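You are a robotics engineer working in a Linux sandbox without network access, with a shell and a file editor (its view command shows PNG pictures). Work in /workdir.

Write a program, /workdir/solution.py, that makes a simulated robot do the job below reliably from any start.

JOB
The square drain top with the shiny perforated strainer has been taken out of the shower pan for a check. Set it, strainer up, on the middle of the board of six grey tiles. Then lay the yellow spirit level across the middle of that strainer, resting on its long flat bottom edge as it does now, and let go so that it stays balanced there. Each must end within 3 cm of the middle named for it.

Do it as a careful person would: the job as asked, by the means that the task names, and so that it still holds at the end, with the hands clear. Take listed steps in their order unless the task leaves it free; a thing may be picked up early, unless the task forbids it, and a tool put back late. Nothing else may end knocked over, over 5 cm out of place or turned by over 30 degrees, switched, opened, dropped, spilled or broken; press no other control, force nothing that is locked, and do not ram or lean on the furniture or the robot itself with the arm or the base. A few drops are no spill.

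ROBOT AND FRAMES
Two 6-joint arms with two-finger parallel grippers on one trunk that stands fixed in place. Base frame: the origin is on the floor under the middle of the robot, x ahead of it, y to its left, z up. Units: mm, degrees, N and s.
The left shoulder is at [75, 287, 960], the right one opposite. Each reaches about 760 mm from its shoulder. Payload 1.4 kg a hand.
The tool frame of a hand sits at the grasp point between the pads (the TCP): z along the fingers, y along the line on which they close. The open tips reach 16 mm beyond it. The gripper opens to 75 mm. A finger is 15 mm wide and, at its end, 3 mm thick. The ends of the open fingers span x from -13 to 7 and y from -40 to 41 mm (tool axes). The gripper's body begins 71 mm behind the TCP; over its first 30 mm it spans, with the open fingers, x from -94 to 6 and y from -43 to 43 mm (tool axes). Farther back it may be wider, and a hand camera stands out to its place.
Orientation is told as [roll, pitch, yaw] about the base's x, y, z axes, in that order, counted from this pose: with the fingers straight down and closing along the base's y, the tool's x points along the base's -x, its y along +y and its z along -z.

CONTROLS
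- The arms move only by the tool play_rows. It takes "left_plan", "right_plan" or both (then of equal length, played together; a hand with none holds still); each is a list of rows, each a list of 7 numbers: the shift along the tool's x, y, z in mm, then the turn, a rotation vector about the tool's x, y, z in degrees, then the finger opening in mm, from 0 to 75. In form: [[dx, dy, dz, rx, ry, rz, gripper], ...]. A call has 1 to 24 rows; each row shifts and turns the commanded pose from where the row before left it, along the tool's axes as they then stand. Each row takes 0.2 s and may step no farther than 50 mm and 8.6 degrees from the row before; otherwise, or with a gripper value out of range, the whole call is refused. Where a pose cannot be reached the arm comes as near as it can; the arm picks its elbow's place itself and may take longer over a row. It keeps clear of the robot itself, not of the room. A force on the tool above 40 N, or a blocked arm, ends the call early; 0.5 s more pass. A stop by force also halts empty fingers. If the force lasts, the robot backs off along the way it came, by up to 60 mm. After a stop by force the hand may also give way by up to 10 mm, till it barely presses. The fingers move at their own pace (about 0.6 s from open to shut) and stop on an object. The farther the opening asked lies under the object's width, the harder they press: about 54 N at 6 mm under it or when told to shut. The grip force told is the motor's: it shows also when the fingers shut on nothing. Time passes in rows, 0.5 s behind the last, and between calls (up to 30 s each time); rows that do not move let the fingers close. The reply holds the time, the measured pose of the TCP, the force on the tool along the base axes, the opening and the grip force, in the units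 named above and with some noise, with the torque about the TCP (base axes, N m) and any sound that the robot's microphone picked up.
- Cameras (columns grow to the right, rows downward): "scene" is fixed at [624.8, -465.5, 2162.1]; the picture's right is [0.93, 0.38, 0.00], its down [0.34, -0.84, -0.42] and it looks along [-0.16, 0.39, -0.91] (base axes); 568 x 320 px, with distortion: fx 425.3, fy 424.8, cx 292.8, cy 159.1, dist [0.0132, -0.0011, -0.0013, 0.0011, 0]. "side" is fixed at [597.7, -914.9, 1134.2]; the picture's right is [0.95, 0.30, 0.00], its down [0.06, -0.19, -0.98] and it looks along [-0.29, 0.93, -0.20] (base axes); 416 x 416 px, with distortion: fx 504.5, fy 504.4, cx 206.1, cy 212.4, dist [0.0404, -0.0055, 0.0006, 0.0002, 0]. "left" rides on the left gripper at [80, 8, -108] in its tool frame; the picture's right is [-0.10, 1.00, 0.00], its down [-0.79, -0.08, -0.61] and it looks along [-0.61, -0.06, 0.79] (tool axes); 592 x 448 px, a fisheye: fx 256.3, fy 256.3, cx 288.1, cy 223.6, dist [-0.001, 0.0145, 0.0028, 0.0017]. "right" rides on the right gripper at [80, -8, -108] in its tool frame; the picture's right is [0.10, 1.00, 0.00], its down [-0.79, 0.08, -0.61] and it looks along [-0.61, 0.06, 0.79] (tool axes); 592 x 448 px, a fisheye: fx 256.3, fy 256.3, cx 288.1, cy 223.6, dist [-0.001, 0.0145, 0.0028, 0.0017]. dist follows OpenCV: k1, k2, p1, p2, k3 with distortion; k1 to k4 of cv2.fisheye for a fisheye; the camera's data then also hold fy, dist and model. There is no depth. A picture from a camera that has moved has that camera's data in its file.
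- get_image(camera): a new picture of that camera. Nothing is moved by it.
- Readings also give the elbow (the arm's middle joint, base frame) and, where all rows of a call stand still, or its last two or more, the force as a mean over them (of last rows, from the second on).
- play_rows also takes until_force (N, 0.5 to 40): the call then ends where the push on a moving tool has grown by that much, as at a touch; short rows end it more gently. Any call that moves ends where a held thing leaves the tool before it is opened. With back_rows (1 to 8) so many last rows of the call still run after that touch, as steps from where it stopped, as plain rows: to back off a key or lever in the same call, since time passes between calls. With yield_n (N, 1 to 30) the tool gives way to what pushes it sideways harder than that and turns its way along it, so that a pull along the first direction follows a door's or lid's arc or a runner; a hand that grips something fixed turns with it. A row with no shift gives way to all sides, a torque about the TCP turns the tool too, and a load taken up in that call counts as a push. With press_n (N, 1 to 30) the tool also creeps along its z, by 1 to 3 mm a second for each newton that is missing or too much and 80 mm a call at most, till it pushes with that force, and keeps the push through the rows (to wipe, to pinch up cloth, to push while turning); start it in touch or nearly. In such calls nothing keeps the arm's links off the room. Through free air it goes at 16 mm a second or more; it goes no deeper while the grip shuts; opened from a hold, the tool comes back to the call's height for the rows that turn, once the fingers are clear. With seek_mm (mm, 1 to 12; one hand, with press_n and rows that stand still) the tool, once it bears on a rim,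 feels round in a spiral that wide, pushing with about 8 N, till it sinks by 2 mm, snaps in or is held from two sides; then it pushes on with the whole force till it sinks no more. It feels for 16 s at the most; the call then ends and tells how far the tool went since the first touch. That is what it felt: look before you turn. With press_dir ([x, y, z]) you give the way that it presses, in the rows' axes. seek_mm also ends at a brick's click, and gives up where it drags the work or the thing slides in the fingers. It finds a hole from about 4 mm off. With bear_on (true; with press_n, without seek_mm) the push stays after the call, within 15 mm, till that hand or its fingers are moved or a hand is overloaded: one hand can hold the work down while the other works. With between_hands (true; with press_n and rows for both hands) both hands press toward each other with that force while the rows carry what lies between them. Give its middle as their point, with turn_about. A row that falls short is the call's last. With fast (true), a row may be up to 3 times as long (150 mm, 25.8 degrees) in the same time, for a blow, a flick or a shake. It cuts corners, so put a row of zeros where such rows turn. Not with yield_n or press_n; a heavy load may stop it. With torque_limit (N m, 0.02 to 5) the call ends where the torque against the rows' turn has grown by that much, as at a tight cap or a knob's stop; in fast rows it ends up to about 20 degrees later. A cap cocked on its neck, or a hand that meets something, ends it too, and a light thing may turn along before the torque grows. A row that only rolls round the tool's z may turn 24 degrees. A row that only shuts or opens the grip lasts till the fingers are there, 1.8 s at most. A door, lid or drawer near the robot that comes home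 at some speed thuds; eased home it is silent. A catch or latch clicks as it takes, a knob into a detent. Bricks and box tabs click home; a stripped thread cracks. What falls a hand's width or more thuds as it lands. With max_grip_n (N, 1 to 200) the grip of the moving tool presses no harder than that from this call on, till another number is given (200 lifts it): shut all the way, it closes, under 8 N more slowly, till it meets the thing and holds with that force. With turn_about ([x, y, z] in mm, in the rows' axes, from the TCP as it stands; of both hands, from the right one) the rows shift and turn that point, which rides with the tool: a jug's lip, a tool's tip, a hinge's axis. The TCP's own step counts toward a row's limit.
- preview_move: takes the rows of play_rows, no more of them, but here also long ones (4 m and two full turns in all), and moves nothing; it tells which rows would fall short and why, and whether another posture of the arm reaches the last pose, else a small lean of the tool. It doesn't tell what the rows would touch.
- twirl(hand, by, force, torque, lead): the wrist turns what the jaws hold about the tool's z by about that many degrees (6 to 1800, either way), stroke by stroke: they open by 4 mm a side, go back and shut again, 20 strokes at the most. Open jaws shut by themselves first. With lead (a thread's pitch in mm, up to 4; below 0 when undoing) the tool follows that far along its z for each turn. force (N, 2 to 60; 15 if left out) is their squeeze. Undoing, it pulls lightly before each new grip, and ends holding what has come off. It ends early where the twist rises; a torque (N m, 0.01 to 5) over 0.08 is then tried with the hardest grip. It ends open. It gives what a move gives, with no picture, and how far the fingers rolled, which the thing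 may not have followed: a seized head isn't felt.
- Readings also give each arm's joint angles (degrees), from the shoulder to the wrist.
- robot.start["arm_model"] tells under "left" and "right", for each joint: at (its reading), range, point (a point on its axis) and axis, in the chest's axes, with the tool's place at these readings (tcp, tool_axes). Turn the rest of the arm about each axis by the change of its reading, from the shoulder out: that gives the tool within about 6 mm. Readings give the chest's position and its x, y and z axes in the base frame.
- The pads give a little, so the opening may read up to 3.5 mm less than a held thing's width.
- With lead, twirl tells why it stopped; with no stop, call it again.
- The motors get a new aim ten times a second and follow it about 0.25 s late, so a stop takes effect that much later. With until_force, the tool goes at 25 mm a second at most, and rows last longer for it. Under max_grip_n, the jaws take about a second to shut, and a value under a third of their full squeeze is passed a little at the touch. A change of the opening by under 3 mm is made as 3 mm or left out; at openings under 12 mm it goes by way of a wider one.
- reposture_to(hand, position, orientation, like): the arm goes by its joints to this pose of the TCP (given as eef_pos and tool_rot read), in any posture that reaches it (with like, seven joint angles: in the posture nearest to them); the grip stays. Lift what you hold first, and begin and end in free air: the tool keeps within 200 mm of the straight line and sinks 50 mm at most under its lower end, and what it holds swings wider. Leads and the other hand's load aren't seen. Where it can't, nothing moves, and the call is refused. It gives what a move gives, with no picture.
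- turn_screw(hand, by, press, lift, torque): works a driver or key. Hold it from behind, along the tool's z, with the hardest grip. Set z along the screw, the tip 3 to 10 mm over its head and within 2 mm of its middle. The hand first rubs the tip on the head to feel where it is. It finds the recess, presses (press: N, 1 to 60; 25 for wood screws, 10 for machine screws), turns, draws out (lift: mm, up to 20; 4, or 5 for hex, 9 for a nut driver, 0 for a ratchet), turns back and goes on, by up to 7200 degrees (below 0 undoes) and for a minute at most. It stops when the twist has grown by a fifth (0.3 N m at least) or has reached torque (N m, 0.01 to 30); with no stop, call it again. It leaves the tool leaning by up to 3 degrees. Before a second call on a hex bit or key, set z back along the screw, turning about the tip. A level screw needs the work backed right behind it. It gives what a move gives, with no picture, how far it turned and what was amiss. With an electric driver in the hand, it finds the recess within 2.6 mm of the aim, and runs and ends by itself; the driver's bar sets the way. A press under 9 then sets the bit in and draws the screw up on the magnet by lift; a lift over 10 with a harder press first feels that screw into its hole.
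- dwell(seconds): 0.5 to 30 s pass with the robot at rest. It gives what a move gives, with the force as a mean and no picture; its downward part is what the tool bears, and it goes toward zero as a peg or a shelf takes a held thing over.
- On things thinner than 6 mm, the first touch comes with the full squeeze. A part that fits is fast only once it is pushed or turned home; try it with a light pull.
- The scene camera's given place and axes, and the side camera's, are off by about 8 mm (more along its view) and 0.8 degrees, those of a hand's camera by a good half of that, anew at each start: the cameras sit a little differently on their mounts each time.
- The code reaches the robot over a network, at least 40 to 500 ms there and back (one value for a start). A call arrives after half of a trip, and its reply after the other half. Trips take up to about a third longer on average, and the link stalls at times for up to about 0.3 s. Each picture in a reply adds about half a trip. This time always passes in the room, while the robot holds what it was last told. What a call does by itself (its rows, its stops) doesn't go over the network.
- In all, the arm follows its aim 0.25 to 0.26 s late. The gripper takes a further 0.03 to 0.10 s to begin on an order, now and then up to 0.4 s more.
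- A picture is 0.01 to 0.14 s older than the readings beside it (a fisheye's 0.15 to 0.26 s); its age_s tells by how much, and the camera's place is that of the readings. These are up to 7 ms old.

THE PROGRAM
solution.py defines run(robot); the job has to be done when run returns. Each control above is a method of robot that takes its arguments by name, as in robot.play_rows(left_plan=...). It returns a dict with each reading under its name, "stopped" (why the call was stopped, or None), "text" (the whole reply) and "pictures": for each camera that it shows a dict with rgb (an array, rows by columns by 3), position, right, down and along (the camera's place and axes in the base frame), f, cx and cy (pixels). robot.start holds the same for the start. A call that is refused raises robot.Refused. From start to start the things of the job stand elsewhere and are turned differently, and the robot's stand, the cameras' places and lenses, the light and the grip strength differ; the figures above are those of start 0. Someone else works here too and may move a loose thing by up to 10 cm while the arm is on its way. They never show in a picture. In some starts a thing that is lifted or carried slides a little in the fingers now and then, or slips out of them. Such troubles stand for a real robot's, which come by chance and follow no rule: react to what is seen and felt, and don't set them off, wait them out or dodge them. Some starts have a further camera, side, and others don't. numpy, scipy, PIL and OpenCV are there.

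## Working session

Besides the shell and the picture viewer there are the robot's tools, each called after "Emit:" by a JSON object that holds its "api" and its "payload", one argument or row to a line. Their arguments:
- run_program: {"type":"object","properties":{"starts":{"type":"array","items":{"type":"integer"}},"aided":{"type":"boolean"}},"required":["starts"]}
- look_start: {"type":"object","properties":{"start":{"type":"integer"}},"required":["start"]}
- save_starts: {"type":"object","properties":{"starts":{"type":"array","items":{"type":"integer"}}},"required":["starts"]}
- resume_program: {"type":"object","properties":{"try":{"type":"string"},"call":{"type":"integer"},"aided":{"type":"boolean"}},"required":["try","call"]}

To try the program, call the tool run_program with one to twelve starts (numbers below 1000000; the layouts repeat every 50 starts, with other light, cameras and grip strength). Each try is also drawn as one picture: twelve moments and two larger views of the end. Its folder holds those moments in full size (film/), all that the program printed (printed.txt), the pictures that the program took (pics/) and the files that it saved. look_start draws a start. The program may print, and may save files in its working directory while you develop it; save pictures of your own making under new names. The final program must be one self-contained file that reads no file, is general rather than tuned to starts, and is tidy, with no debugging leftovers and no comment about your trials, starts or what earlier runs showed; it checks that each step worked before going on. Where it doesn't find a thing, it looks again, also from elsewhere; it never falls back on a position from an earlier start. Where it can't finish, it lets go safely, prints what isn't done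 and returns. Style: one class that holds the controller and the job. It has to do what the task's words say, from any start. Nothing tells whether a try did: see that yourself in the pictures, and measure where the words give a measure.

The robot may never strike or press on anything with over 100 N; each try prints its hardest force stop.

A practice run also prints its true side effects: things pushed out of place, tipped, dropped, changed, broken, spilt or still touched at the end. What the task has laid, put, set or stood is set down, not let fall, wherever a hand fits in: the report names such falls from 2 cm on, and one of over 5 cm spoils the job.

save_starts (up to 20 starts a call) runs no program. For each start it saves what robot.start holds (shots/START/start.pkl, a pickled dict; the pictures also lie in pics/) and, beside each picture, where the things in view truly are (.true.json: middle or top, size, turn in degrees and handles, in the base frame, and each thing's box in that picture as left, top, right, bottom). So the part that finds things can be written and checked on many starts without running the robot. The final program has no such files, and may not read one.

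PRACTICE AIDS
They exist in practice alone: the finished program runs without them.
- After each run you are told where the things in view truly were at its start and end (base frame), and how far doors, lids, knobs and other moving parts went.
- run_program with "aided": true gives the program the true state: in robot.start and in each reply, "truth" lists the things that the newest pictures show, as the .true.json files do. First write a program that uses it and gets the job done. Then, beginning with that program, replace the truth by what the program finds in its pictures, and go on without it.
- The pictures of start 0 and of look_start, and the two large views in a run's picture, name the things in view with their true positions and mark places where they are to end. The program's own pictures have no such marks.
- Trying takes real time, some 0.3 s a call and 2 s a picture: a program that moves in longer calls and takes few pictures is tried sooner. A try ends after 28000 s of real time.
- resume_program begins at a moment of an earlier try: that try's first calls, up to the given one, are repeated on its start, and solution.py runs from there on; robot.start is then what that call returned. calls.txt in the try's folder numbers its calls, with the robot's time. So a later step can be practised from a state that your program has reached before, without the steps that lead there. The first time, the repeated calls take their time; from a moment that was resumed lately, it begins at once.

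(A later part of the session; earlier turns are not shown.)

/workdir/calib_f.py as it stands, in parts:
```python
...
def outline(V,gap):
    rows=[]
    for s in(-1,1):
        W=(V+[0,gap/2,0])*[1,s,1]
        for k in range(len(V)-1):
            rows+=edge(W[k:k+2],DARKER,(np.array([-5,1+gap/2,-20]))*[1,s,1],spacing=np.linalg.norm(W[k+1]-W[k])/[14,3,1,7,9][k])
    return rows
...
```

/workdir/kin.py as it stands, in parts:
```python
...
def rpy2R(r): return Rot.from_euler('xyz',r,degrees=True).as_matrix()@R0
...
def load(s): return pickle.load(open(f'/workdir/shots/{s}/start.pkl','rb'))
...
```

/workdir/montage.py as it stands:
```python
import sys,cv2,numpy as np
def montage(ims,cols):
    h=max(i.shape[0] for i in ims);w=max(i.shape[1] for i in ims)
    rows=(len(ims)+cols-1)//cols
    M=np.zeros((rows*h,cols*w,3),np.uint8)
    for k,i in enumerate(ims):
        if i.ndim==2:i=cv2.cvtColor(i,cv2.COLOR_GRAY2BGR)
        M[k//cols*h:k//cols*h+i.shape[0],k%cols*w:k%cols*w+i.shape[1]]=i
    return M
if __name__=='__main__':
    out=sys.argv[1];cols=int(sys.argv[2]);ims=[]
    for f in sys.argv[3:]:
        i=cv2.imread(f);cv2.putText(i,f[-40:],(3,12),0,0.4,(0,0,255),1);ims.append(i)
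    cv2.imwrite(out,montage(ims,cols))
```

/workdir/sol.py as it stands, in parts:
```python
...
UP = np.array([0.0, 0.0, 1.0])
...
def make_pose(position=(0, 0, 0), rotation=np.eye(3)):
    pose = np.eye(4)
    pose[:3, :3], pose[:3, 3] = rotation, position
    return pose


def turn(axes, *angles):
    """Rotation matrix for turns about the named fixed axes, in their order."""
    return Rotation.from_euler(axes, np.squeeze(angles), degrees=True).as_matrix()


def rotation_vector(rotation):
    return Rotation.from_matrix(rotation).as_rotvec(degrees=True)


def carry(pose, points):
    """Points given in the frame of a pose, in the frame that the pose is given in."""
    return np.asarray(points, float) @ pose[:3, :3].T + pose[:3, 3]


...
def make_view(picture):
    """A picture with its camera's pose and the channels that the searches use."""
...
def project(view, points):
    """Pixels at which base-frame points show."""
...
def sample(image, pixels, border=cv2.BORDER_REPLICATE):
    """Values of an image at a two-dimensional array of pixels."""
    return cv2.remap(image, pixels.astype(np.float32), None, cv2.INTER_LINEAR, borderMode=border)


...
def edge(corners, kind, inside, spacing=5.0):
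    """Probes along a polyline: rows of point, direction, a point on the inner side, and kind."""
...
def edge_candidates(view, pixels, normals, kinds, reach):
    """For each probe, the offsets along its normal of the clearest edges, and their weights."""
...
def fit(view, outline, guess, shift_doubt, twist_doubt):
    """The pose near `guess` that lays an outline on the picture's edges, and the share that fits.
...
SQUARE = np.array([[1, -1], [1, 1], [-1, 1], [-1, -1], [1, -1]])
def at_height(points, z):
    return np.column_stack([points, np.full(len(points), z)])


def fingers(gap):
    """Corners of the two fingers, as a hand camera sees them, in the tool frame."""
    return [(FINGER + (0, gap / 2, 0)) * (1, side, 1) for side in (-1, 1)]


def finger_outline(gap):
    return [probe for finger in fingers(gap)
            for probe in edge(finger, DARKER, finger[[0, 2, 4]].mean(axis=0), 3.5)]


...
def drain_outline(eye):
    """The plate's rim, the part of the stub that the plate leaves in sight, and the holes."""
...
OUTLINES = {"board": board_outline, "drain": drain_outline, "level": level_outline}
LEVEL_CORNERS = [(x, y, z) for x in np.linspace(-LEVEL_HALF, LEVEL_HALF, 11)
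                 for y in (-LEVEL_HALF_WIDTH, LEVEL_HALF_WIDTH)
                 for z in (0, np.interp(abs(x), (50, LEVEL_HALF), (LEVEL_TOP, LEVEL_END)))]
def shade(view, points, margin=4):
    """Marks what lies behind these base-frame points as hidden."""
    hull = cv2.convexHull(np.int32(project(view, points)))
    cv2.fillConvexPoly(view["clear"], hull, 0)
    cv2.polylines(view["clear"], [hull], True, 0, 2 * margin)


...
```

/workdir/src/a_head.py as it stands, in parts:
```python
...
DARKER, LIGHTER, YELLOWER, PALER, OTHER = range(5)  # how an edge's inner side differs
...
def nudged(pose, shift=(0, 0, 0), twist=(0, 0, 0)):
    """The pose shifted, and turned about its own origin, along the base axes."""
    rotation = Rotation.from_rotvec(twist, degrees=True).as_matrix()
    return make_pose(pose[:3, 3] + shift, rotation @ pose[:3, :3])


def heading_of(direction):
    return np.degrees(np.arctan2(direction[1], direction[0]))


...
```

```bash
cd /workdir && cat dv.py; cat t4.py; cat runs/009_start12/calls.txt | head -5; ls runs/009_start12/pics | head -40
```

```text
import sol,os,pickle
from sol import *
from kin import load,rpy2R
from montage import montage
np.set_printoptions(precision=1,suppress=True,linewidth=150)
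def tool(d,h): return make_pose(d[h+'_eef_pos'],rpy2R(d[h+'_tool_rot']))
def draw(v,outline,P,z=3,box=None,txt=''):
    pr=np.array(outline(carry(np.linalg.inv(P),v['pose'][:3,3])));U=project(v,carry(P,pr[:,:3]))
    if box is None:
        Uc=np.clip(U,0,[591,447]);c=(Uc.min(0)+Uc.max(0))/2;h=max((Uc.max(0)-Uc.min(0)).max()/2+12,40)
    else:c,h=box
    S=int(160*z);k=S/2/h
    im=cv2.warpAffine((v['rgb'][...,::-1]*(.7+.3*v['clear'][...,None])).astype(np.uint8),np.array([[k,0,S/2-c[0]*k],[0,k,S/2-c[1]*k]]),(S,S),flags=cv2.INTER_CUBIC)
    for u in U:cv2.circle(im,tuple(int(round(a)) for a in np.clip((u-c)*k+S/2,-99,9999)),1,(0,0,255),-1)
    cv2.putText(im,txt,(3,14),0,.5,(255,0,0),2)
    return im
def runviews(run):
    L=pickle.load(open(f'runs/{run}/log.pkl','rb'));st=L[0][1];M={};out=[];last=st
    for h in('left','right'):
        v=make_view(st['pictures'][h]);T=tool(st,h);P,q=fit(v,lambda e:finger_outline(75),T,4,.5);M[h]=np.linalg.inv(P)@v['pose']
    for t,r in L[1:]:
        if 'time' in r:last=r
        for h,p in r.get('pictures',{}).items():
            if h in M:
                v=make_view(p);T=tool(last,h);v['pose']=T@M[h];v['clear'][300:]=0
                for f in fingers(last[h+'_finger_gap']):shade(v,carry(T,f))
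                out.append((h,v,T,{x['name']:x for x in r['truth']}))
    return out
def dpose(P,G): return np.r_[P[:3,3]-G[:3,3],rotation_vector(P[:3,:3]@G[:3,:3].T)]
from dv import *
ims=[]
for run in('004_start0','004_start10'):
  for k,(h,v,T,tr) in enumerate(runviews(run)):
    if h=='right':n,o,y='square drain top',drain_outline,-12
    elif k==0:n,o='tiled sample board',board_outline;y=tr[n]['yaw']
    else:n,o,y='torpedo level',level_outline,0
    G=make_pose([*tr[n]['centre'][:2],800],turn('z',y))
    P,q=fit(v,o,G,8,3);print(run,k,n,dpose(P,G),round(q,2));
    if k in(0,1,2,5,6,7,9,4):ims.append(draw(v,o,P,txt=f'{k} {q:.2f}'))
cv2.imwrite('tmp/m1.png',montage(ims[:12],4))
1 5.5 s play_rows
2 5.7 s get_image
3 17.5 s play_rows
4 21.2 s play_rows
5 22.7 s play_rows
000_left.json
000_left.png
000_right.json
000_right.png
000_scene.json
000_scene.png
000_side.json
000_side.png
003_scene.json
003_scene.png
009_right.json
009_right.png
011_right.json
011_right.png
015_right.json
015_right.png
017_right.json
017_right.png
022_right.json
022_right.png
026_right.json
026_right.png
027_scene.json
027_scene.png
034_right.json
034_right.png
036_right.json
036_right.png
039_right.json
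039_right.png
045_scene.json
045_scene.png
048_left.json
048_left.png
053_left.json
053_left.png
057_left.json
057_left.png
064_left.json
064_left.png
```

```bash
cd /workdir && cut -c1-170 runs/009_start12/printed.txt | sed -n '33,45p'; python montage.py tmp/m1.png 3 runs/009_start12/pics/0{48,53,57,64}_left.png runs/009_start12/pics/000_left.png; ls runs/009_start12/pics | tail -8; cat montage.py
```

```text
SURVEY  board 0.70 [500.  94. 800.] 76 e[16.  6.] drain 1.06 [498.  100.  823.5] 20 e[15.  8.] level 0.88 [430. 308. 800.] 0 e[9. 6.]
  NOTE plan -24.526669559497346 20
#36 t77.3 l n16 [384.6 309.8 950.6] err [-0.4  1.8 -0.4] [-0.2  0.7  0.2] gap 75.1 F [3.3, 1.0, -0.8] q [ -2   4 107  50  89  -2]
  FIT#37 level q0.82 [411.  296.1 801.9] yaw -5 up [3.7 4.7] d [-19.  -11.9   1.9] e [-8.6 -4.2  2.2]
#38 t80.6 l n7 [412.6 294.9 882.3] err [1.2 0.6 4. ] [ 0.1 -0.5  0.5] gap 75.1 F [-3.5, 0.5, 1.0] q [  1  12 115  33  89  -4]
#39 t81.5 l n1 [409.1 295.1 873.8] err [-0.7 -0.3 -0. ] [0.2 0.1 0.2] gap 75.1 F [-3.1, -0.8, -0.2] q [  1  13 114  33  88  -5]
#40 t82.4 l n1 [410.  295.8 875. ] err [-1.7 -0.6 -2.9] [0.3 0.6 0. ] gap 75.1 F [-4.0, -0.5, -1.7] q [  0  13 114  33  88  -5]
  FIT#41 level q0.76 [416.1 297.1 800.3] yaw -5 up [3.4 6.7] d [ 5.1  1.  -1.6] e [-3.6 -2.4  0.6]
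#42 t84.6 l n5 [418.7 297.9 835.6] err [0.9 0.2 6.4] [ 0.1 -0.3 -0.1] gap 75.1 F [-2.2, 0.5, 3.0] q [  0  18 118  23  88  -5]
#43 t85.5 l n1 [418.9 297.2 835.3] err [ 3.7  0.3 15.4] [-0.2 -1.2 -0.3] gap 74.8 F [-2.6, 0.4, 10.3] q [  0  18 118  23  88  -5]
#44 t86.4 l n1 [418.9 296.7 834.9] err [ 6.4 -0.  24. ] [-0.5 -2.1 -0.6] gap 74.8 F [-5.3, 1.4, 14.2] q [  0  18 118  23  88  -5]
  FIT#45 level q0.73 [418.1 295.7 798.4] yaw -5 up [3.  7.9] d [ 1.9 -1.4 -1.9] e [-1.8 -3.3 -1.4]
#46 t88.8 l n4 [421.1 287.4 833.8] err [ 8.6 -9.3 22.9] [-2.5 -2.4 -1.1] gap 20.9 F [-4.2, -1.1, 13.8] q [  1  18 118  22  86  -4]
048_left.json
048_left.png
053_left.json
053_left.png
057_left.json
057_left.png
064_left.json
064_left.png
import sys,cv2,numpy as np
def montage(ims,cols):
    h=max(i.shape[0] for i in ims);w=max(i.shape[1] for i in ims)
    rows=(len(ims)+cols-1)//cols
    M=np.zeros((rows*h,cols*w,3),np.uint8)
    for k,i in enumerate(ims):
        if i.ndim==2:i=cv2.cvtColor(i,cv2.COLOR_GRAY2BGR)
        M[k//cols*h:k//cols*h+i.shape[0],k%cols*w:k%cols*w+i.shape[1]]=i
    return M
if __name__=='__main__':
    out=sys.argv[1];cols=int(sys.argv[2]);ims=[]
    for f in sys.argv[3:]:
        i=cv2.imread(f);cv2.putText(i,f[-40:],(3,12),0,0.4,(0,0,255),1);ims.append(i)
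    cv2.imwrite(out,montage(ims,cols))
```

View /workdir/tmp/m1.png

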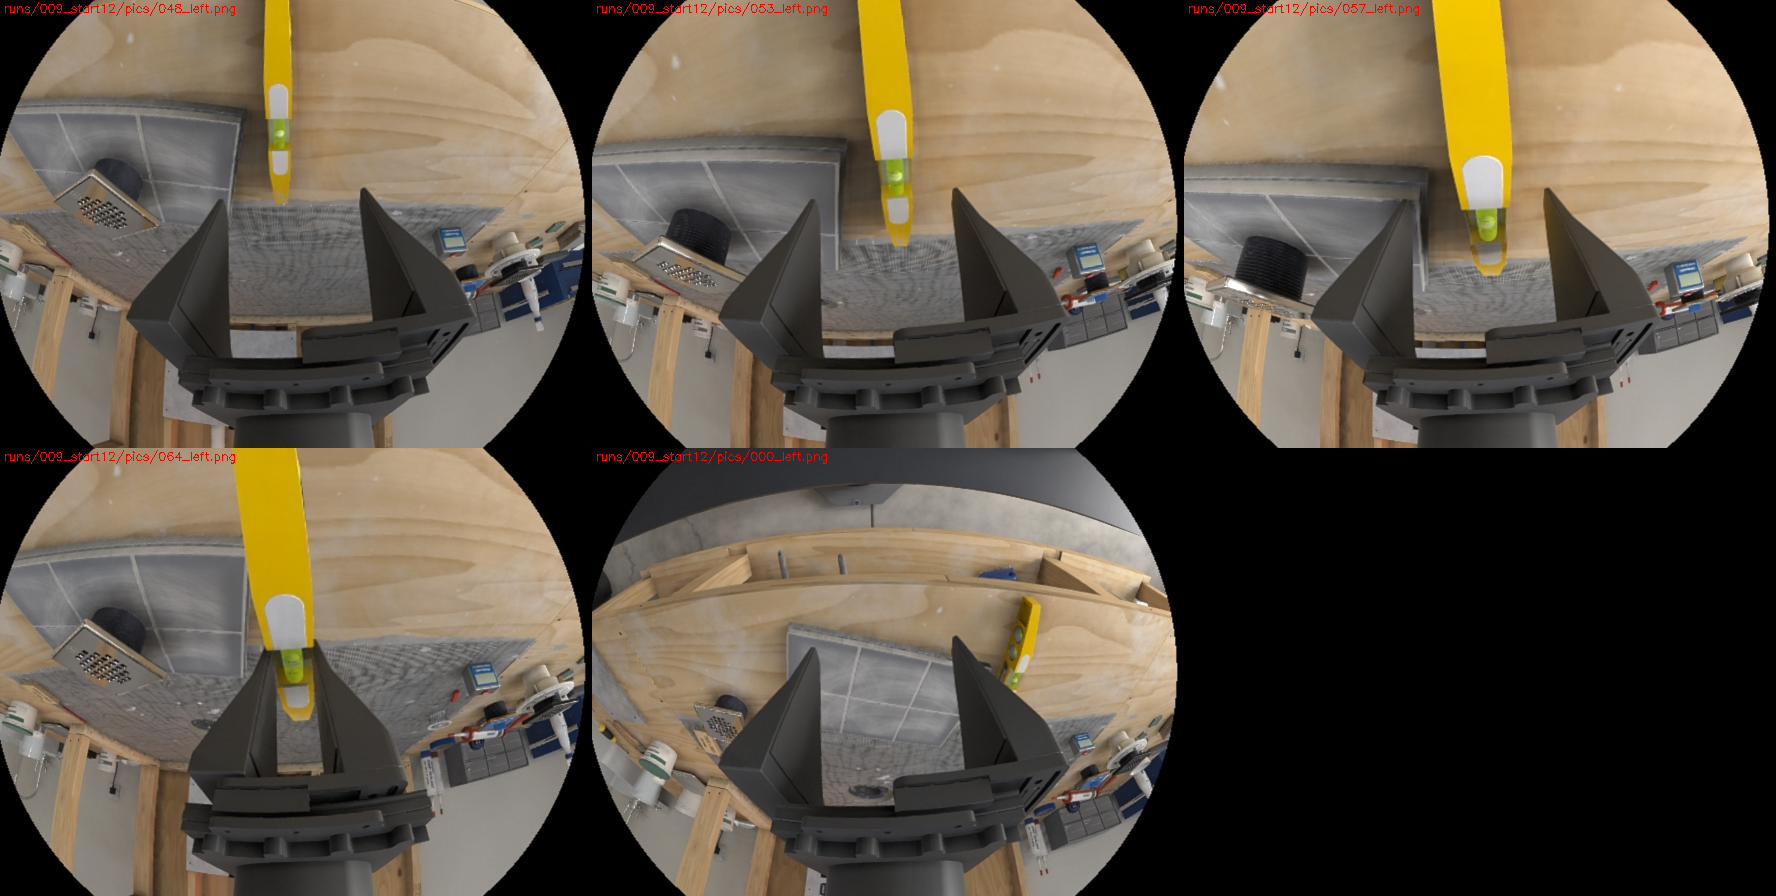

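```bash
cd /workdir && cat > dv.py <<'EOF'
import sol,os,pickle,glob
from sol import *
from kin import load,rpy2R
from montage import montage
np.set_printoptions(precision=1,suppress=True,linewidth=170)
NM={'board':'tiled sample board','drain':'square drain top','level':'torpedo level'}
HH={'board':12,'drain':29,'level':21.5}
def tool(d,h): return make_pose(d[h+'_eef_pos'],rpy2R(d[h+'_tool_rot']))
def draw(v,outline,P,z=3,box=None,txt='',im=None):
    pr=np.array(outline(carry(np.linalg.inv(P),v['pose'][:3,3])));U=project(v,carry(P,pr[:,:3]))
    if box is None:
        Uc=np.clip(U,0,[591,447]);c=(Uc.min(0)+Uc.max(0))/2;h=max((Uc.max(0)-Uc.min(0)).max()/2+12,40)
    else:c,h=box
    c=np.array(c,float);S=int(160*z);k=S/2/h
    if im is None:im=cv2.warpAffine((v['rgb'][...,::-1]*(.7+.3*v['clear'][...,None])).astype(np.uint8),np.array([[k,0,S/2-c[0]*k],[0,k,S/2-c[1]*k]]),(S,S),flags=cv2.INTER_CUBIC)
    for u in U:cv2.circle(im,tuple(int(round(a)) for a in np.clip((u-c)*k+S/2,-99,9999)),1,(0,0,255),-1)
    cv2.putText(im,txt,(3,14),0,.5,(255,0,0),2)
    return im
def runviews(run,cams=('left','right')):
    """list of dict(hand,view,tool,truth,call,gap,fits)"""
    L=pickle.load(open(f'runs/{run}/log.pkl','rb'));st=L[0][1];M={};out=[];last=st;n=0;tr={x['name']:x for x in st.get('truth',[])}
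    for h in('left','right'):
        v=make_view(st['pictures'][h]);T=tool(st,h);P,q=fit(v,lambda e:finger_outline(75),T,4,.4);M[h]=np.linalg.inv(P)@v['pose']
    for t,r in L[1:]:
        if t=='fit':
            if out:out[-1]['fits'].setdefault(r['name'],r)
            continue
        n+=1
        if 'time' in r:last=r
        for h,p in r.get('pictures',{}).items():
            v=make_view(p);T=None;g=None
            if h in M:
                T=tool(last,h);v['pose']=T@M[h];v['clear'][300:]=0;g=last[h+'_finger_gap']
                for f in fingers(g):shade(v,carry(T,f))
            now={x['name']:x for x in r.get('truth',[])};tr=dict(tr,**now)
            out.append(dict(hand=h,view=v,tool=T,truth={k:tr.get(NM[k]) for k in NM},fresh=[k for k in NM if NM[k] in now],call=n,gap=g,fits={},run=run,state=last))
    return [o for o in out if o['hand'] in cams]
def tpose(t,name):
    return make_pose(np.array(t['centre'])-HH[name]*UP,turn('z',t['yaw']+(78 if name=='drain' else 0)))
def dpose(P,G): return np.r_[P[:3,3]-G[:3,3],rotation_vector(P[:3,:3]@G[:3,:3].T)]
EOF
cat > t5.py <<'EOF'
from dv import *
V=runviews('009_start4',('left',))
for o in V:print(o['call'],o['gap'],list(o['fits']),o['fresh'])
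print(V[0]['truth'])
ims=[]
for k,name in((0,'level'),(1,'level'),(3,'level'),(4,'drain'),(6,'drain')):
    o=V[k];ims.append(draw(o['view'],OUTLINES[name],o['fits'][name]['pose'],z=4,txt=str(o['call'])))
o=V[-1];im=draw(o['view'],OUTLINES['level'],make_pose((0,0,-999)),z=4,box=((290,150),120));ims.append(im)
cv2.imwrite('tmp/m1.png',montage(ims,3))
EOF
python t5.py
```

```text
42 75.1 ['level'] ['board', 'drain', 'level']
46 75.1 ['level'] ['board', 'drain', 'level']
49 75.1 ['level'] ['board', 'drain', 'level']
53 20.7 ['level'] ['board', 'drain', 'level']
56 20.7 ['level', 'drain'] ['board', 'drain', 'level']
58 20.7 ['level', 'drain'] ['board', 'drain', 'level']
61 20.7 ['level', 'drain'] ['board', 'drain', 'level']
65 20.7 [] ['board', 'drain', 'level']
67 59.8 [] ['board', 'drain', 'level']
69 59.8 [] ['board', 'drain', 'level']
{'board': {'name': 'tiled sample board', 'centre': [455.0, 103.0, 812.0], 'size': [320.0, 215.0, 24.0], 'yaw': 176.0, 'tilt': 0, 'foot_top_z': [800.0, 823.0]}, 'drain': {'name': 'square drain top', 'centre': [459.0, 106.0, 852.0], 'size': [127.0, 127.0, 58.0], 'yaw': -59.0, 'tilt': 0, 'foot_top_z': [823.0, 881.0]}, 'level': {'name': 'torpedo level', 'centre': [386.0, 297.0, 821.0], 'size': [250.0, 21.0, 43.0], 'yaw': 0.0, 'tilt': 0, 'foot_top_z': [800.0, 843.0]}}
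```

View /workdir/tmp/m1.png

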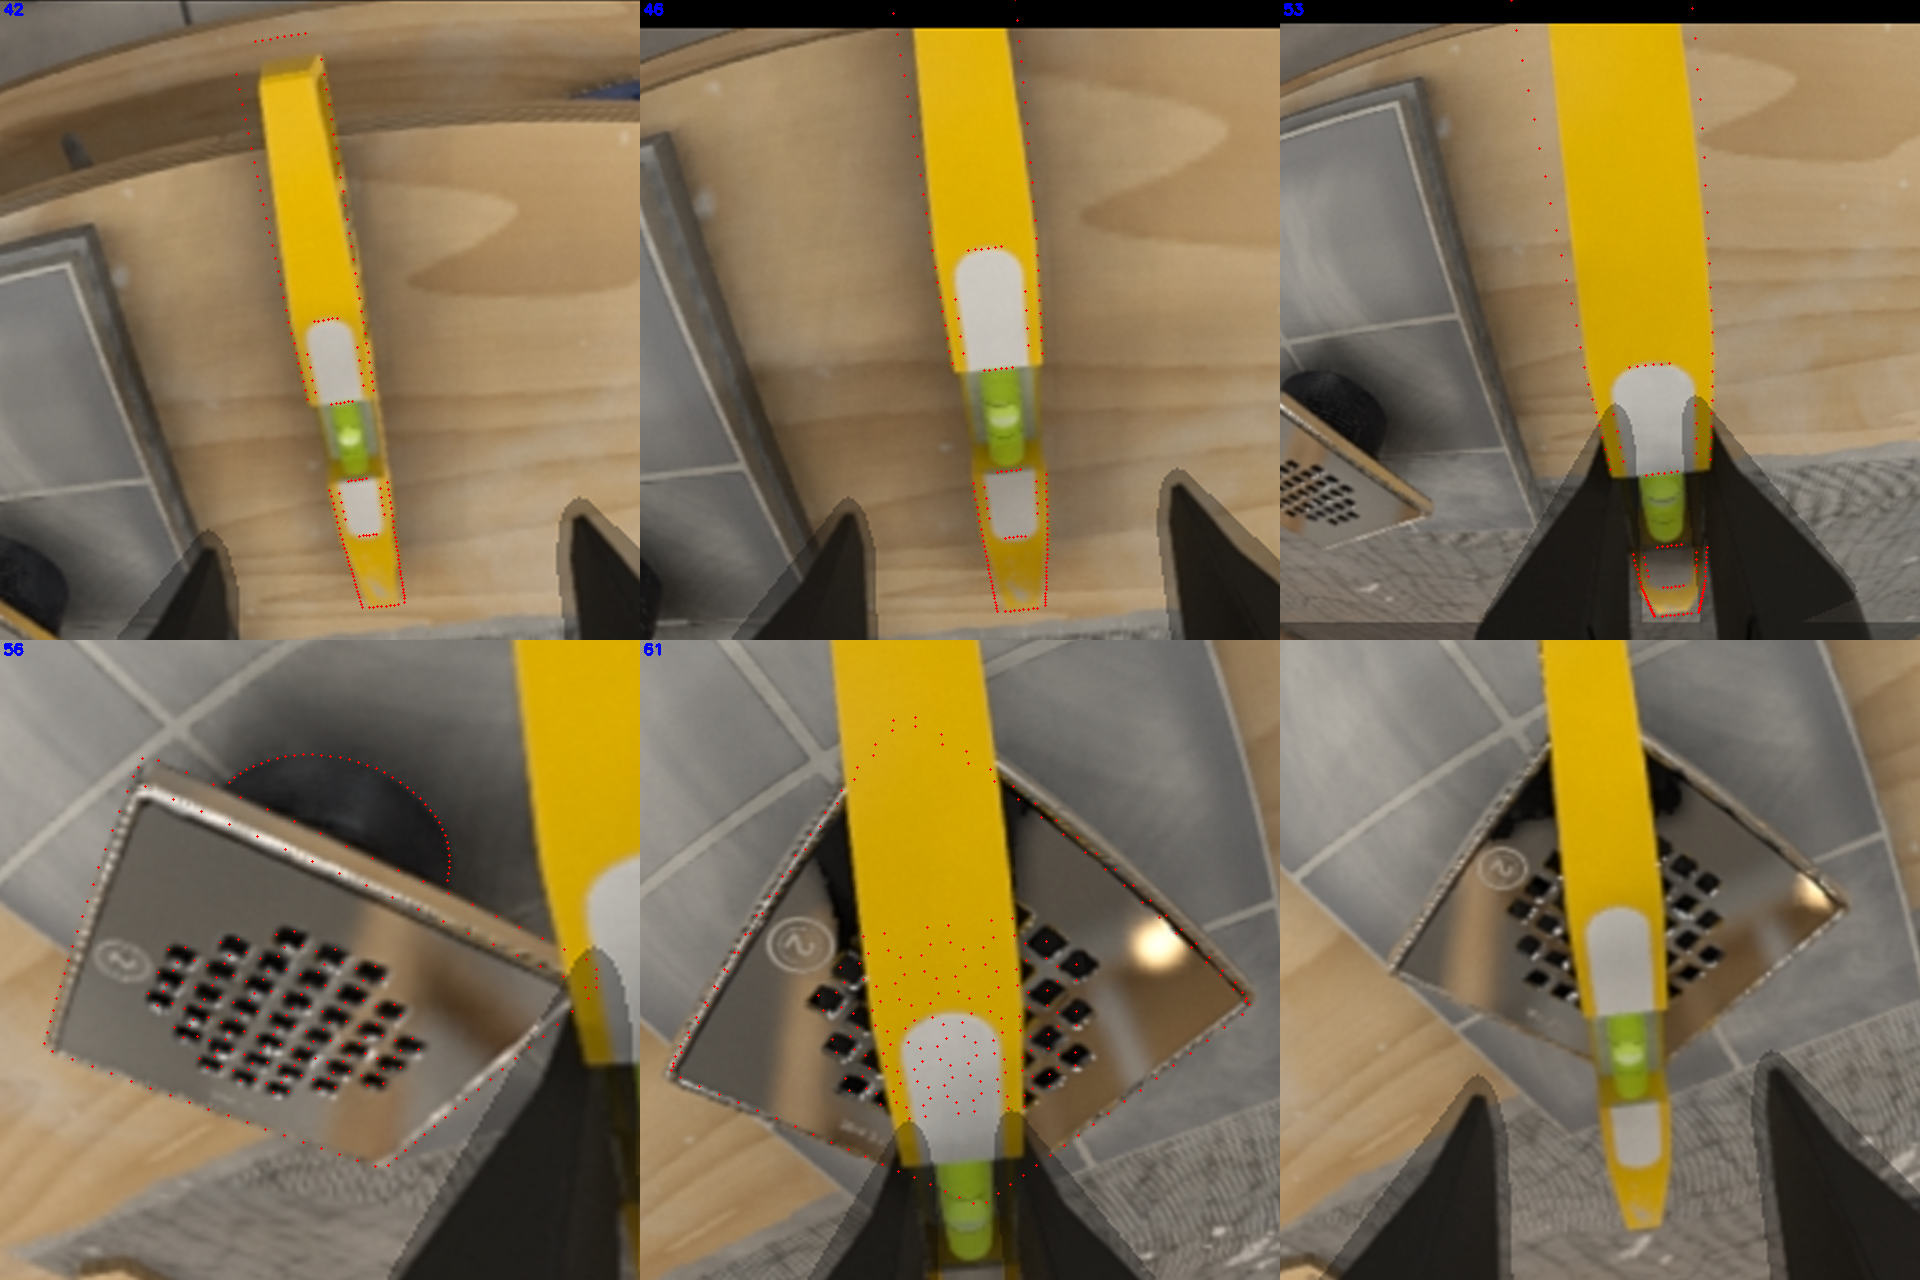

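```bash
cd /workdir && cat > calib.py <<'EOF'
from dv import *
import copy,sys
D=dict(bx=157.,by=104.5,bz=23.5,tp=105.,jw=2.4, ph=54.,pu=50.,sr=35.,hh=3.2,hp=9.8,hz=58.,
       notch=19.,knee=50.,wt=10.5,wk=10.5,we=8.,ze=30.,pe=51.,pw=7.5,lh=125.,wb=10.5,wbe=9.,asym=0.,lz=43.,dyaw=0.)
def lev(eye,d):
    P=[];mid=20*UP
    for side in(-1,1):
        for end in(-1,1):
            m=np.array((end,side,1.));a=np.array([d['asym'],0,0])
            if side*eye[1]>20:
                P+=edge(np.array([(d['lh'],d['wbe'],0),(d['knee'],d['wb'],0),(0,d['wb'],0)])*m,YELLOWER,mid,5.03)
            if side*eye[1]<10:
                P+=edge(np.array([(d['lh'],d['we'],d['ze']),(d['knee'],d['wk'],d['lz']),(21,d['wt'],d['lz'])])*m,YELLOWER,43*UP,4.03)
            P+=edge(np.array([(22,d['pw'],d['lz']),(42,d['pw'],d['lz'])])*m+a,PALER,(33*end,0,43),5)
    for end in(-1,1):
        z=0 if end*eye[0]>125 else d['ze']
        P+=edge([(end*d['lh'],-5,z),(end*d['lh'],5,z)],YELLOWER,mid,2)
        for x,w in((d['notch'],4),(d['pe'],2.5)):
            P+=edge([(end*x+d['asym'],-w,d['lz']),(end*x+d['asym'],w,d['lz'])],PALER,(33*end,0,43),1.3)
    return P
def drn(eye,d):
    sol.PLATE_HALF,sol.PLATE_UNDER,sol.STUB_RADIUS,sol.HOLE_HALF=d['ph'],d['pu'],d['sr'],d['hh']
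    sol.HOLES=[(d['hp']*i,d['hp']*j) for i in range(-3,4) for j in range(-3,4) if i*i+j*j<=10]
    P=np.array(drain_outline(eye))
    hole=(P[:,9]==DARKER)&(P[:,2]>57.9);P[hole,2]=d['hz'];P[hole,8]=d['hz']
    return P
def brd(eye,d):
    z=d['bz'];P=edge(at_height(SQUARE*(d['bx'],d['by']),z),OTHER,(0,0,z),15.1)
    for x,y in((0,0),(-d['tp']/2,None),(d['tp']/2,None)):
        for s in(-d['jw'],d['jw']):
            P+=edge(at_height([(-150,s),(150,s)] if y==0 else [(x+s,-98),(x+s,98)],z),LIGHTER,(x,0,z),10)
    return P
def world(o,d,cam):
    out=[];tag=[]
    for k,(n,f) in enumerate((('board',brd),('drain',drn),('level',lev))):
        T=tpose(o['truth'][n],n)
        if n=='drain':T=T@make_pose((0,0,0),turn('z',d['dyaw']));T[2,3]=823.5 if T[2,3]>810 else 800
        if n=='level':T[2,3]=881.5 if T[2,3]>850 else 800
        P=np.array(f(carry(np.linalg.inv(T),o['eye']),d))
        P[:,:3]=carry(T,P[:,:3]);P[:,3:6]=P[:,3:6]@T[:3,:3].T;P[:,6:9]=carry(T,P[:,6:9]);out.append(P);tag+=[k]*len(P)
    return np.vstack(out),np.array(tag)
def visible(o,P,tag,v):
    ok=np.ones(len(P),bool);U=project(v,P[:,:3])[None]
    w=dict(v,clear=np.ones_like(v['clear']));shade(w,carry(tpose(o['truth']['level'],'level'),LEVEL_CORNERS),2)
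    ok&=(sample(w['clear'],U)[0]>.9)|(tag==2)
    c=[(x*54,y*54,z) for x,y in SQUARE for z in(58,50)]+[(x*30,y*30,0) for x,y in SQUARE]
    shade(w,carry(tpose(o['truth']['drain'],'drain'),c),2);ok&=(sample(w['clear'],U)[0]>.9)|(tag>0)
    return ok&(np.linalg.norm(U[0]-(v['cx'],v['cy']),axis=1)<280)
O=[]
for r in sorted(glob.glob('runs/00[89]_*')):
    for o in runviews(r[5:]):
        if o['gap']>30 and all(o['truth'][n]['tilt']==0 for n in NM):
            v=o['view'];n='drain' if o['hand']=='right' else 'level'
            if n in o['fits']:G=o['fits'][n]['pose'];T=tpose(o['truth'][n],n);
            else:
                T=tpose(o['truth']['drain'],'drain');w=dict(v,clear=v['clear'].copy())
                if o['hand']=='left':continue_=0
                G,q=max([fit(w,drain_outline,nudged(T,s),8,3) for s in([0,0,0],[8,0,0],[-8,0,0],[0,8,0],[0,-8,0])],key=lambda a:a[1])
                if q<.5:continue
            a=round((heading_of(G[:3,0])-heading_of(T[:3,0]))/90)*90;T=T@make_pose((0,0,0),turn('z',a))
            v['pose']=T@np.linalg.inv(G)@v['pose'];o['eye']=v['pose'][:3,3].copy();O.append(o)
print(len(O))
keys=list(D)
for it in range(9):
    H=np.eye(len(keys))/9;g=np.zeros(len(keys));tot=np.zeros((3,2));back=[]
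    for o in O:
        v=o['view'];P,tag=world(o,D,None);ok=visible(o,P,tag,v)
        if it<2:
            C=make_pose(P[ok,:3].mean(0));Q=P[ok].copy();Q[:,:3]-=C[:3,3];Q[:,6:9]-=C[:3,3]
            G,q=fit(v,lambda e:Q,C,6,2);v['pose']=C@np.linalg.inv(G)@v['pose'];o['eye']=v['pose'][:3,3].copy()
            P,tag=world(o,D,None);ok=visible(o,P,tag,v)
        U=project(v,P[:,:3]);ok&=sample(v['clear'],U[None],cv2.BORDER_CONSTANT)[0]>.9
        al=project(v,P[:,:3]+.5*P[:,3:6])-U;N=al[:,::-1]*[1,-1]/(np.linalg.norm(al,axis=1,keepdims=True)+1e-9)
        N[np.sum((project(v,P[:,6:9])-U)*N,1)>0]*=-1
        pl,w=edge_candidates(v,U[ok],N[ok],P[ok,9].astype(int),8);wd=[4,3,2,1.5,1.2,1,1,.8,.8][it]
        lk=w*np.exp(-.5*(pl/wd)**2);pu=lk/(lk.sum(1,keepdims=True)+.1);W=pu.sum(1);b=(pu*pl).sum(1)
        for k in range(3):tot[k]+=[(lk.max(1)>.1)[tag[ok]==k].sum(),(tag[ok]==k).sum()]
        J=[]
        for k in keys:
            P2,_=world(o,dict(D,**{k:D[k]+1e-4}),None)
            J.append(np.sum((project(v,P2[:,:3])-U)*N,1)[ok]/1e-4 if len(P2)==len(P) else np.zeros(ok.sum()))
        J=np.array(J).T;K=np.array([np.sum((project(dict(v,pose=nudged(v['pose'],s[:3],s[3:])),P[:,:3])-U)*N,1)[ok]/.01 for s in .01*np.eye(6)]).T
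        A=(K.T*W)@K+np.eye(6)*.01;B=(K.T*W)@J;Ai=np.linalg.inv(A)
        H+=(J.T*W)@J-B.T@Ai@B;g+=J.T@b-B.T@Ai@(K.T@b);back.append((Ai,B,K.T@b))
    for k in('bz',):H[keys.index(k),keys.index(k)]+=1e9
    dx=np.linalg.solve(H,g)
    for k,x in zip(keys,dx):D[k]+=x
    for o,(Ai,B,kb) in zip(O,back):s=Ai@(kb-B@dx);o['view']['pose']=nudged(o['view']['pose'],s[:3],s[3:]);o['eye']=o['view']['pose'][:3,3].copy()
    print(it,(100*tot[:,0]/tot[:,1]),' '.join(f'{k}={x:.1f}' if k!='hp' else f'hp={x:.2f}' for k,x in D.items()),flush=True)
ims=[]
for o in [o for o in O if o['hand']=='left'][10:16]:
    P,tag=world(o,D,None);P=P[visible(o,P,tag,o['view'])]
    ims.append(draw(o['view'],lambda e:P,np.eye(4),z=4,box=((290,145),150)))
cv2.imwrite('tmp/m1.png',montage(ims,3))
pickle.dump([(o['run'],o['call'],o['view']['pose']) for o in O],open('tmp/campose.pkl','wb'))
EOF
time python calib.py
```

```text
158
0 [97.5 99.7 97.5] bx=156.5 by=104.1 bz=23.5 tp=104.7 jw=1.6 ph=52.6 pu=50.0 sr=34.9 hh=3.4 hp=9.78 hz=57.8 notch=18.1 knee=53.9 wt=11.1 wk=11.0 we=7.4 ze=28.7 pe=52.7 pw=7.6 lh=124.0 wb=7.4 wbe=7.3 asym=2.1 lz=41.7 dyaw=0.1
1 [97.4 99.7 95.3] bx=156.1 by=103.7 bz=23.5 tp=104.7 jw=1.3 ph=52.0 pu=50.1 sr=34.9 hh=3.3 hp=9.78 hz=57.8 notch=18.0 knee=53.7 wt=11.2 wk=11.1 we=7.3 ze=28.3 pe=52.7 pw=7.6 lh=123.9 wb=7.0 wbe=7.2 asym=2.3 lz=41.5 dyaw=0.1
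2 [95.8 99.  93.1] bx=155.7 by=103.4 bz=23.5 tp=104.7 jw=1.3 ph=51.8 pu=50.1 sr=34.9 hh=3.1 hp=9.80 hz=57.8 notch=17.9 knee=52.8 wt=11.1 wk=11.1 we=7.3 ze=28.3 pe=52.6 pw=7.6 lh=124.5 wb=7.4 wbe=7.5 asym=2.1 lz=41.6 dyaw=0.1
3 [92.6 98.2 92.2] bx=155.6 by=103.3 bz=23.5 tp=104.6 jw=1.5 ph=51.8 pu=50.2 sr=35.0 hh=3.1 hp=9.81 hz=57.8 notch=17.9 knee=52.4 wt=11.1 wk=11.1 we=7.3 ze=28.4 pe=52.6 pw=7.6 lh=124.9 wb=7.8 wbe=8.0 asym=2.1 lz=41.7 dyaw=0.1
4 [89.5 97.3 90.8] bx=155.5 by=103.3 bz=23.5 tp=104.5 jw=1.6 ph=51.9 pu=50.3 sr=35.1 hh=3.1 hp=9.82 hz=57.7 notch=17.9 knee=52.4 wt=11.1 wk=11.1 we=7.3 ze=28.4 pe=52.7 pw=7.6 lh=125.0 wb=8.1 wbe=8.5 asym=2.1 lz=41.7 dyaw=0.1
5 [86.4 96.2 89.5] bx=155.4 by=103.3 bz=23.5 tp=104.4 jw=1.8 ph=52.0 pu=50.4 sr=35.2 hh=3.1 hp=9.83 hz=57.6 notch=17.9 knee=52.5 wt=11.1 wk=11.1 we=7.2 ze=28.4 pe=52.7 pw=7.6 lh=125.1 wb=8.3 wbe=8.8 asym=2.1 lz=41.6 dyaw=0.1
6 [86.6 96.2 89.6] bx=155.3 by=103.3 bz=23.5 tp=104.3 jw=1.9 ph=52.1 pu=50.4 sr=35.2 hh=3.1 hp=9.84 hz=57.5 notch=18.0 knee=52.5 wt=11.1 wk=11.1 we=7.2 ze=28.4 pe=52.7 pw=7.6 lh=125.1 wb=8.4 wbe=8.9 asym=2.1 lz=41.5 dyaw=0.1
7 [82.2 94.2 87.9] bx=155.3 by=103.3 bz=23.5 tp=104.4 jw=2.0 ph=52.1 pu=50.5 sr=35.2 hh=3.1 hp=9.84 hz=57.3 notch=18.0 knee=52.6 wt=11.1 wk=11.1 we=7.2 ze=28.3 pe=52.7 pw=7.6 lh=125.2 wb=8.5 wbe=9.0 asym=2.1 lz=41.4 dyaw=0.1
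Still running in the background as job /tmp/bash_jobs.1000/0b15c5764597 (pid 2780).
```

View /workdir/tmp/m1.png

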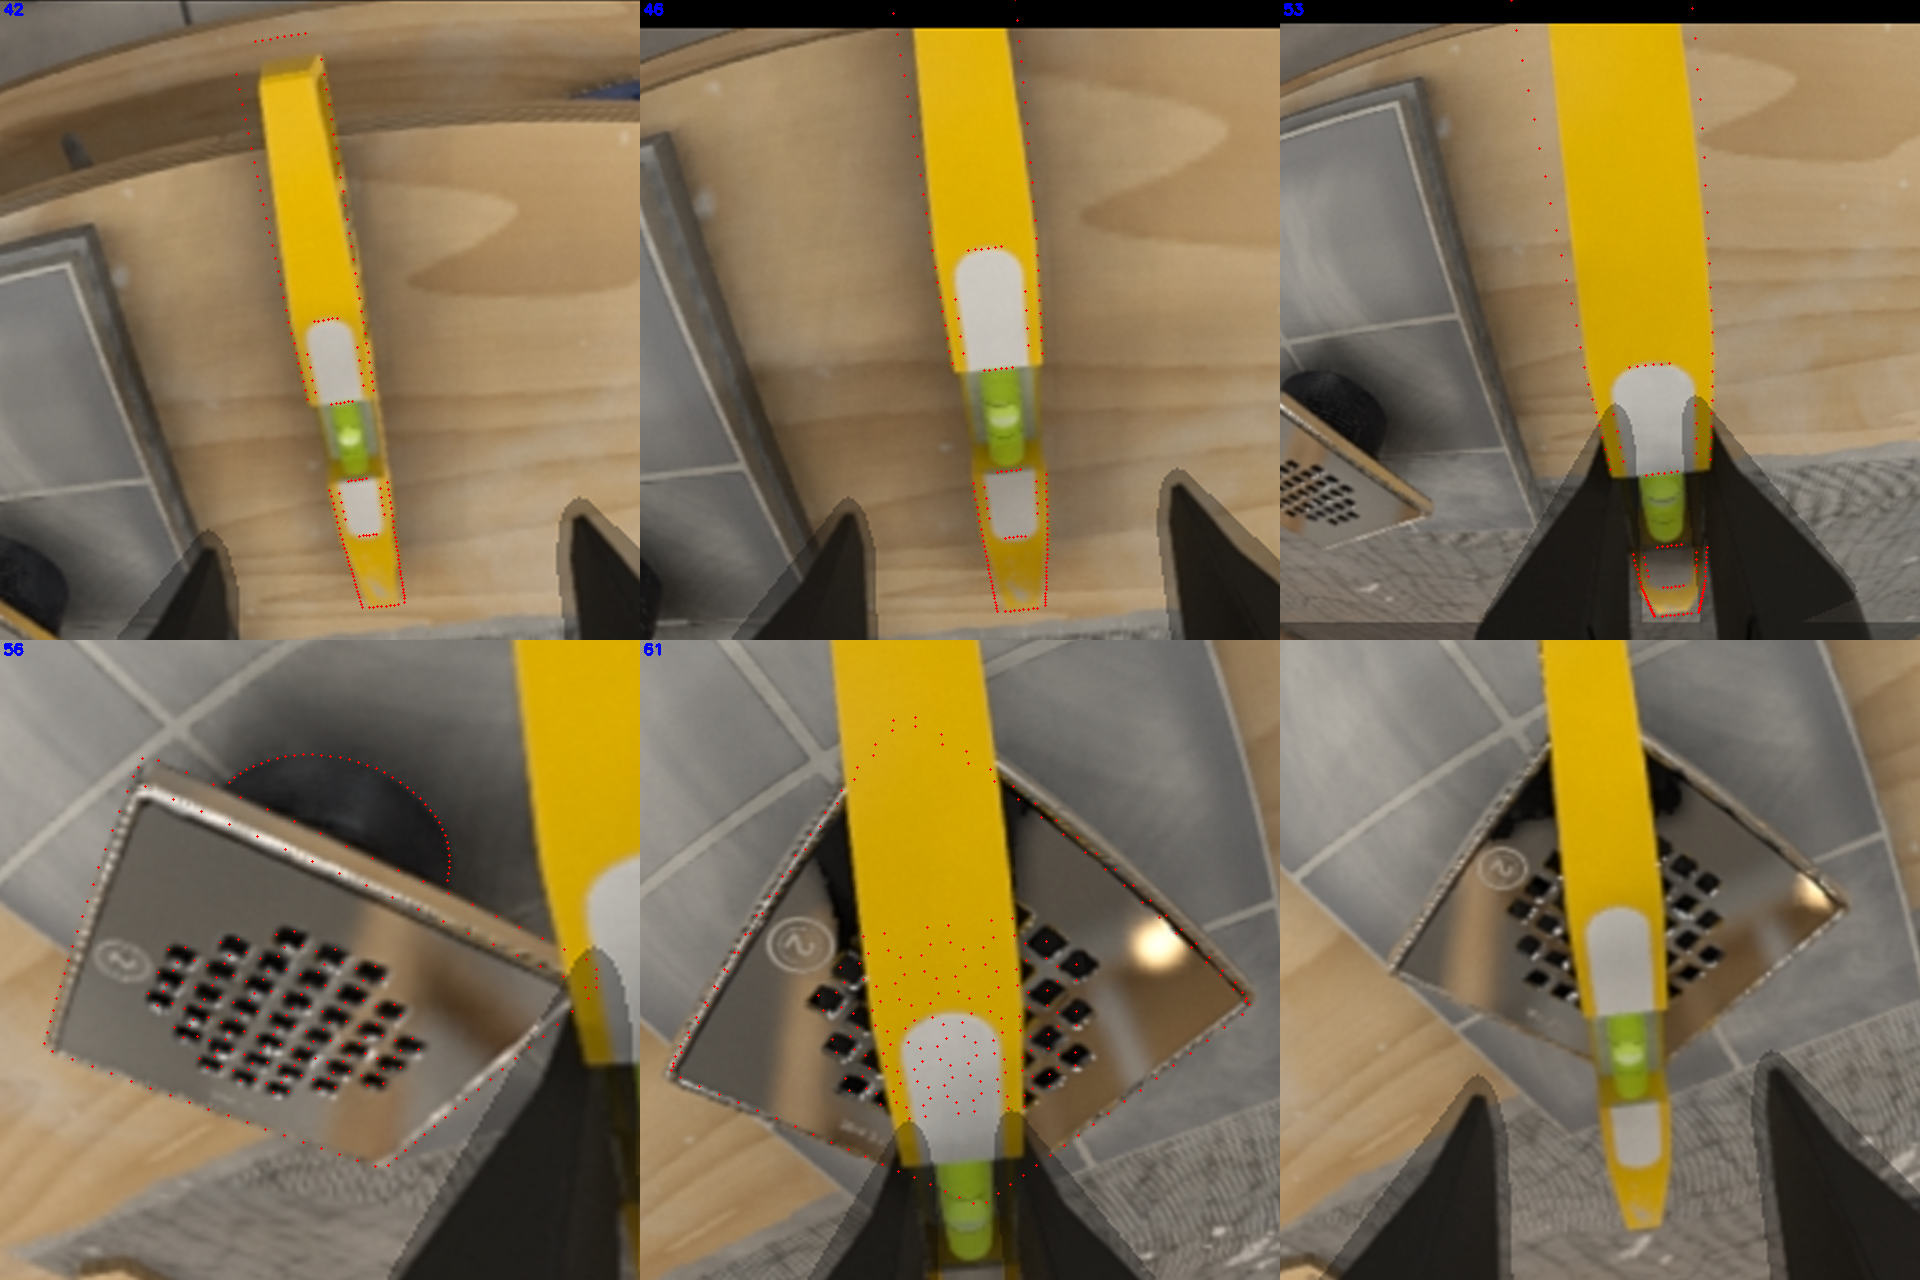

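```bash
cd /workdir && while [ ! -f /tmp/bash_jobs.1000/0b15c5764597/rc ]; do sleep 3; done; tail -2 /tmp/bash_jobs.1000/0b15c5764597/stdout; cat /tmp/bash_jobs.1000/0b15c5764597/stderr | tail -5; nproc; python -c "
import cv2;i=cv2.imread('tmp/m1.png');cv2.imwrite('tmp/m2.png',i[:,:1280])"
```

```text
7 [82.2 94.2 87.9] bx=155.3 by=103.3 bz=23.5 tp=104.4 jw=2.0 ph=52.1 pu=50.5 sr=35.2 hh=3.1 hp=9.84 hz=57.3 notch=18.0 knee=52.6 wt=11.1 wk=11.1 we=7.2 ze=28.3 pe=52.7 pw=7.6 lh=125.2 wb=8.5 wbe=9.0 asym=2.1 lz=41.4 dyaw=0.1
8 [82.2 94.3 87.9] bx=155.2 by=103.3 bz=23.5 tp=104.4 jw=2.0 ph=52.2 pu=50.5 sr=35.2 hh=3.1 hp=9.84 hz=57.2 notch=18.0 knee=52.6 wt=11.1 wk=11.1 we=7.2 ze=28.2 pe=52.7 pw=7.6 lh=125.2 wb=8.6 wbe=9.0 asym=2.1 lz=41.3 dyaw=0.1

real	9m49.759s
user	9m48.020s
sys	0m1.378s
2
```

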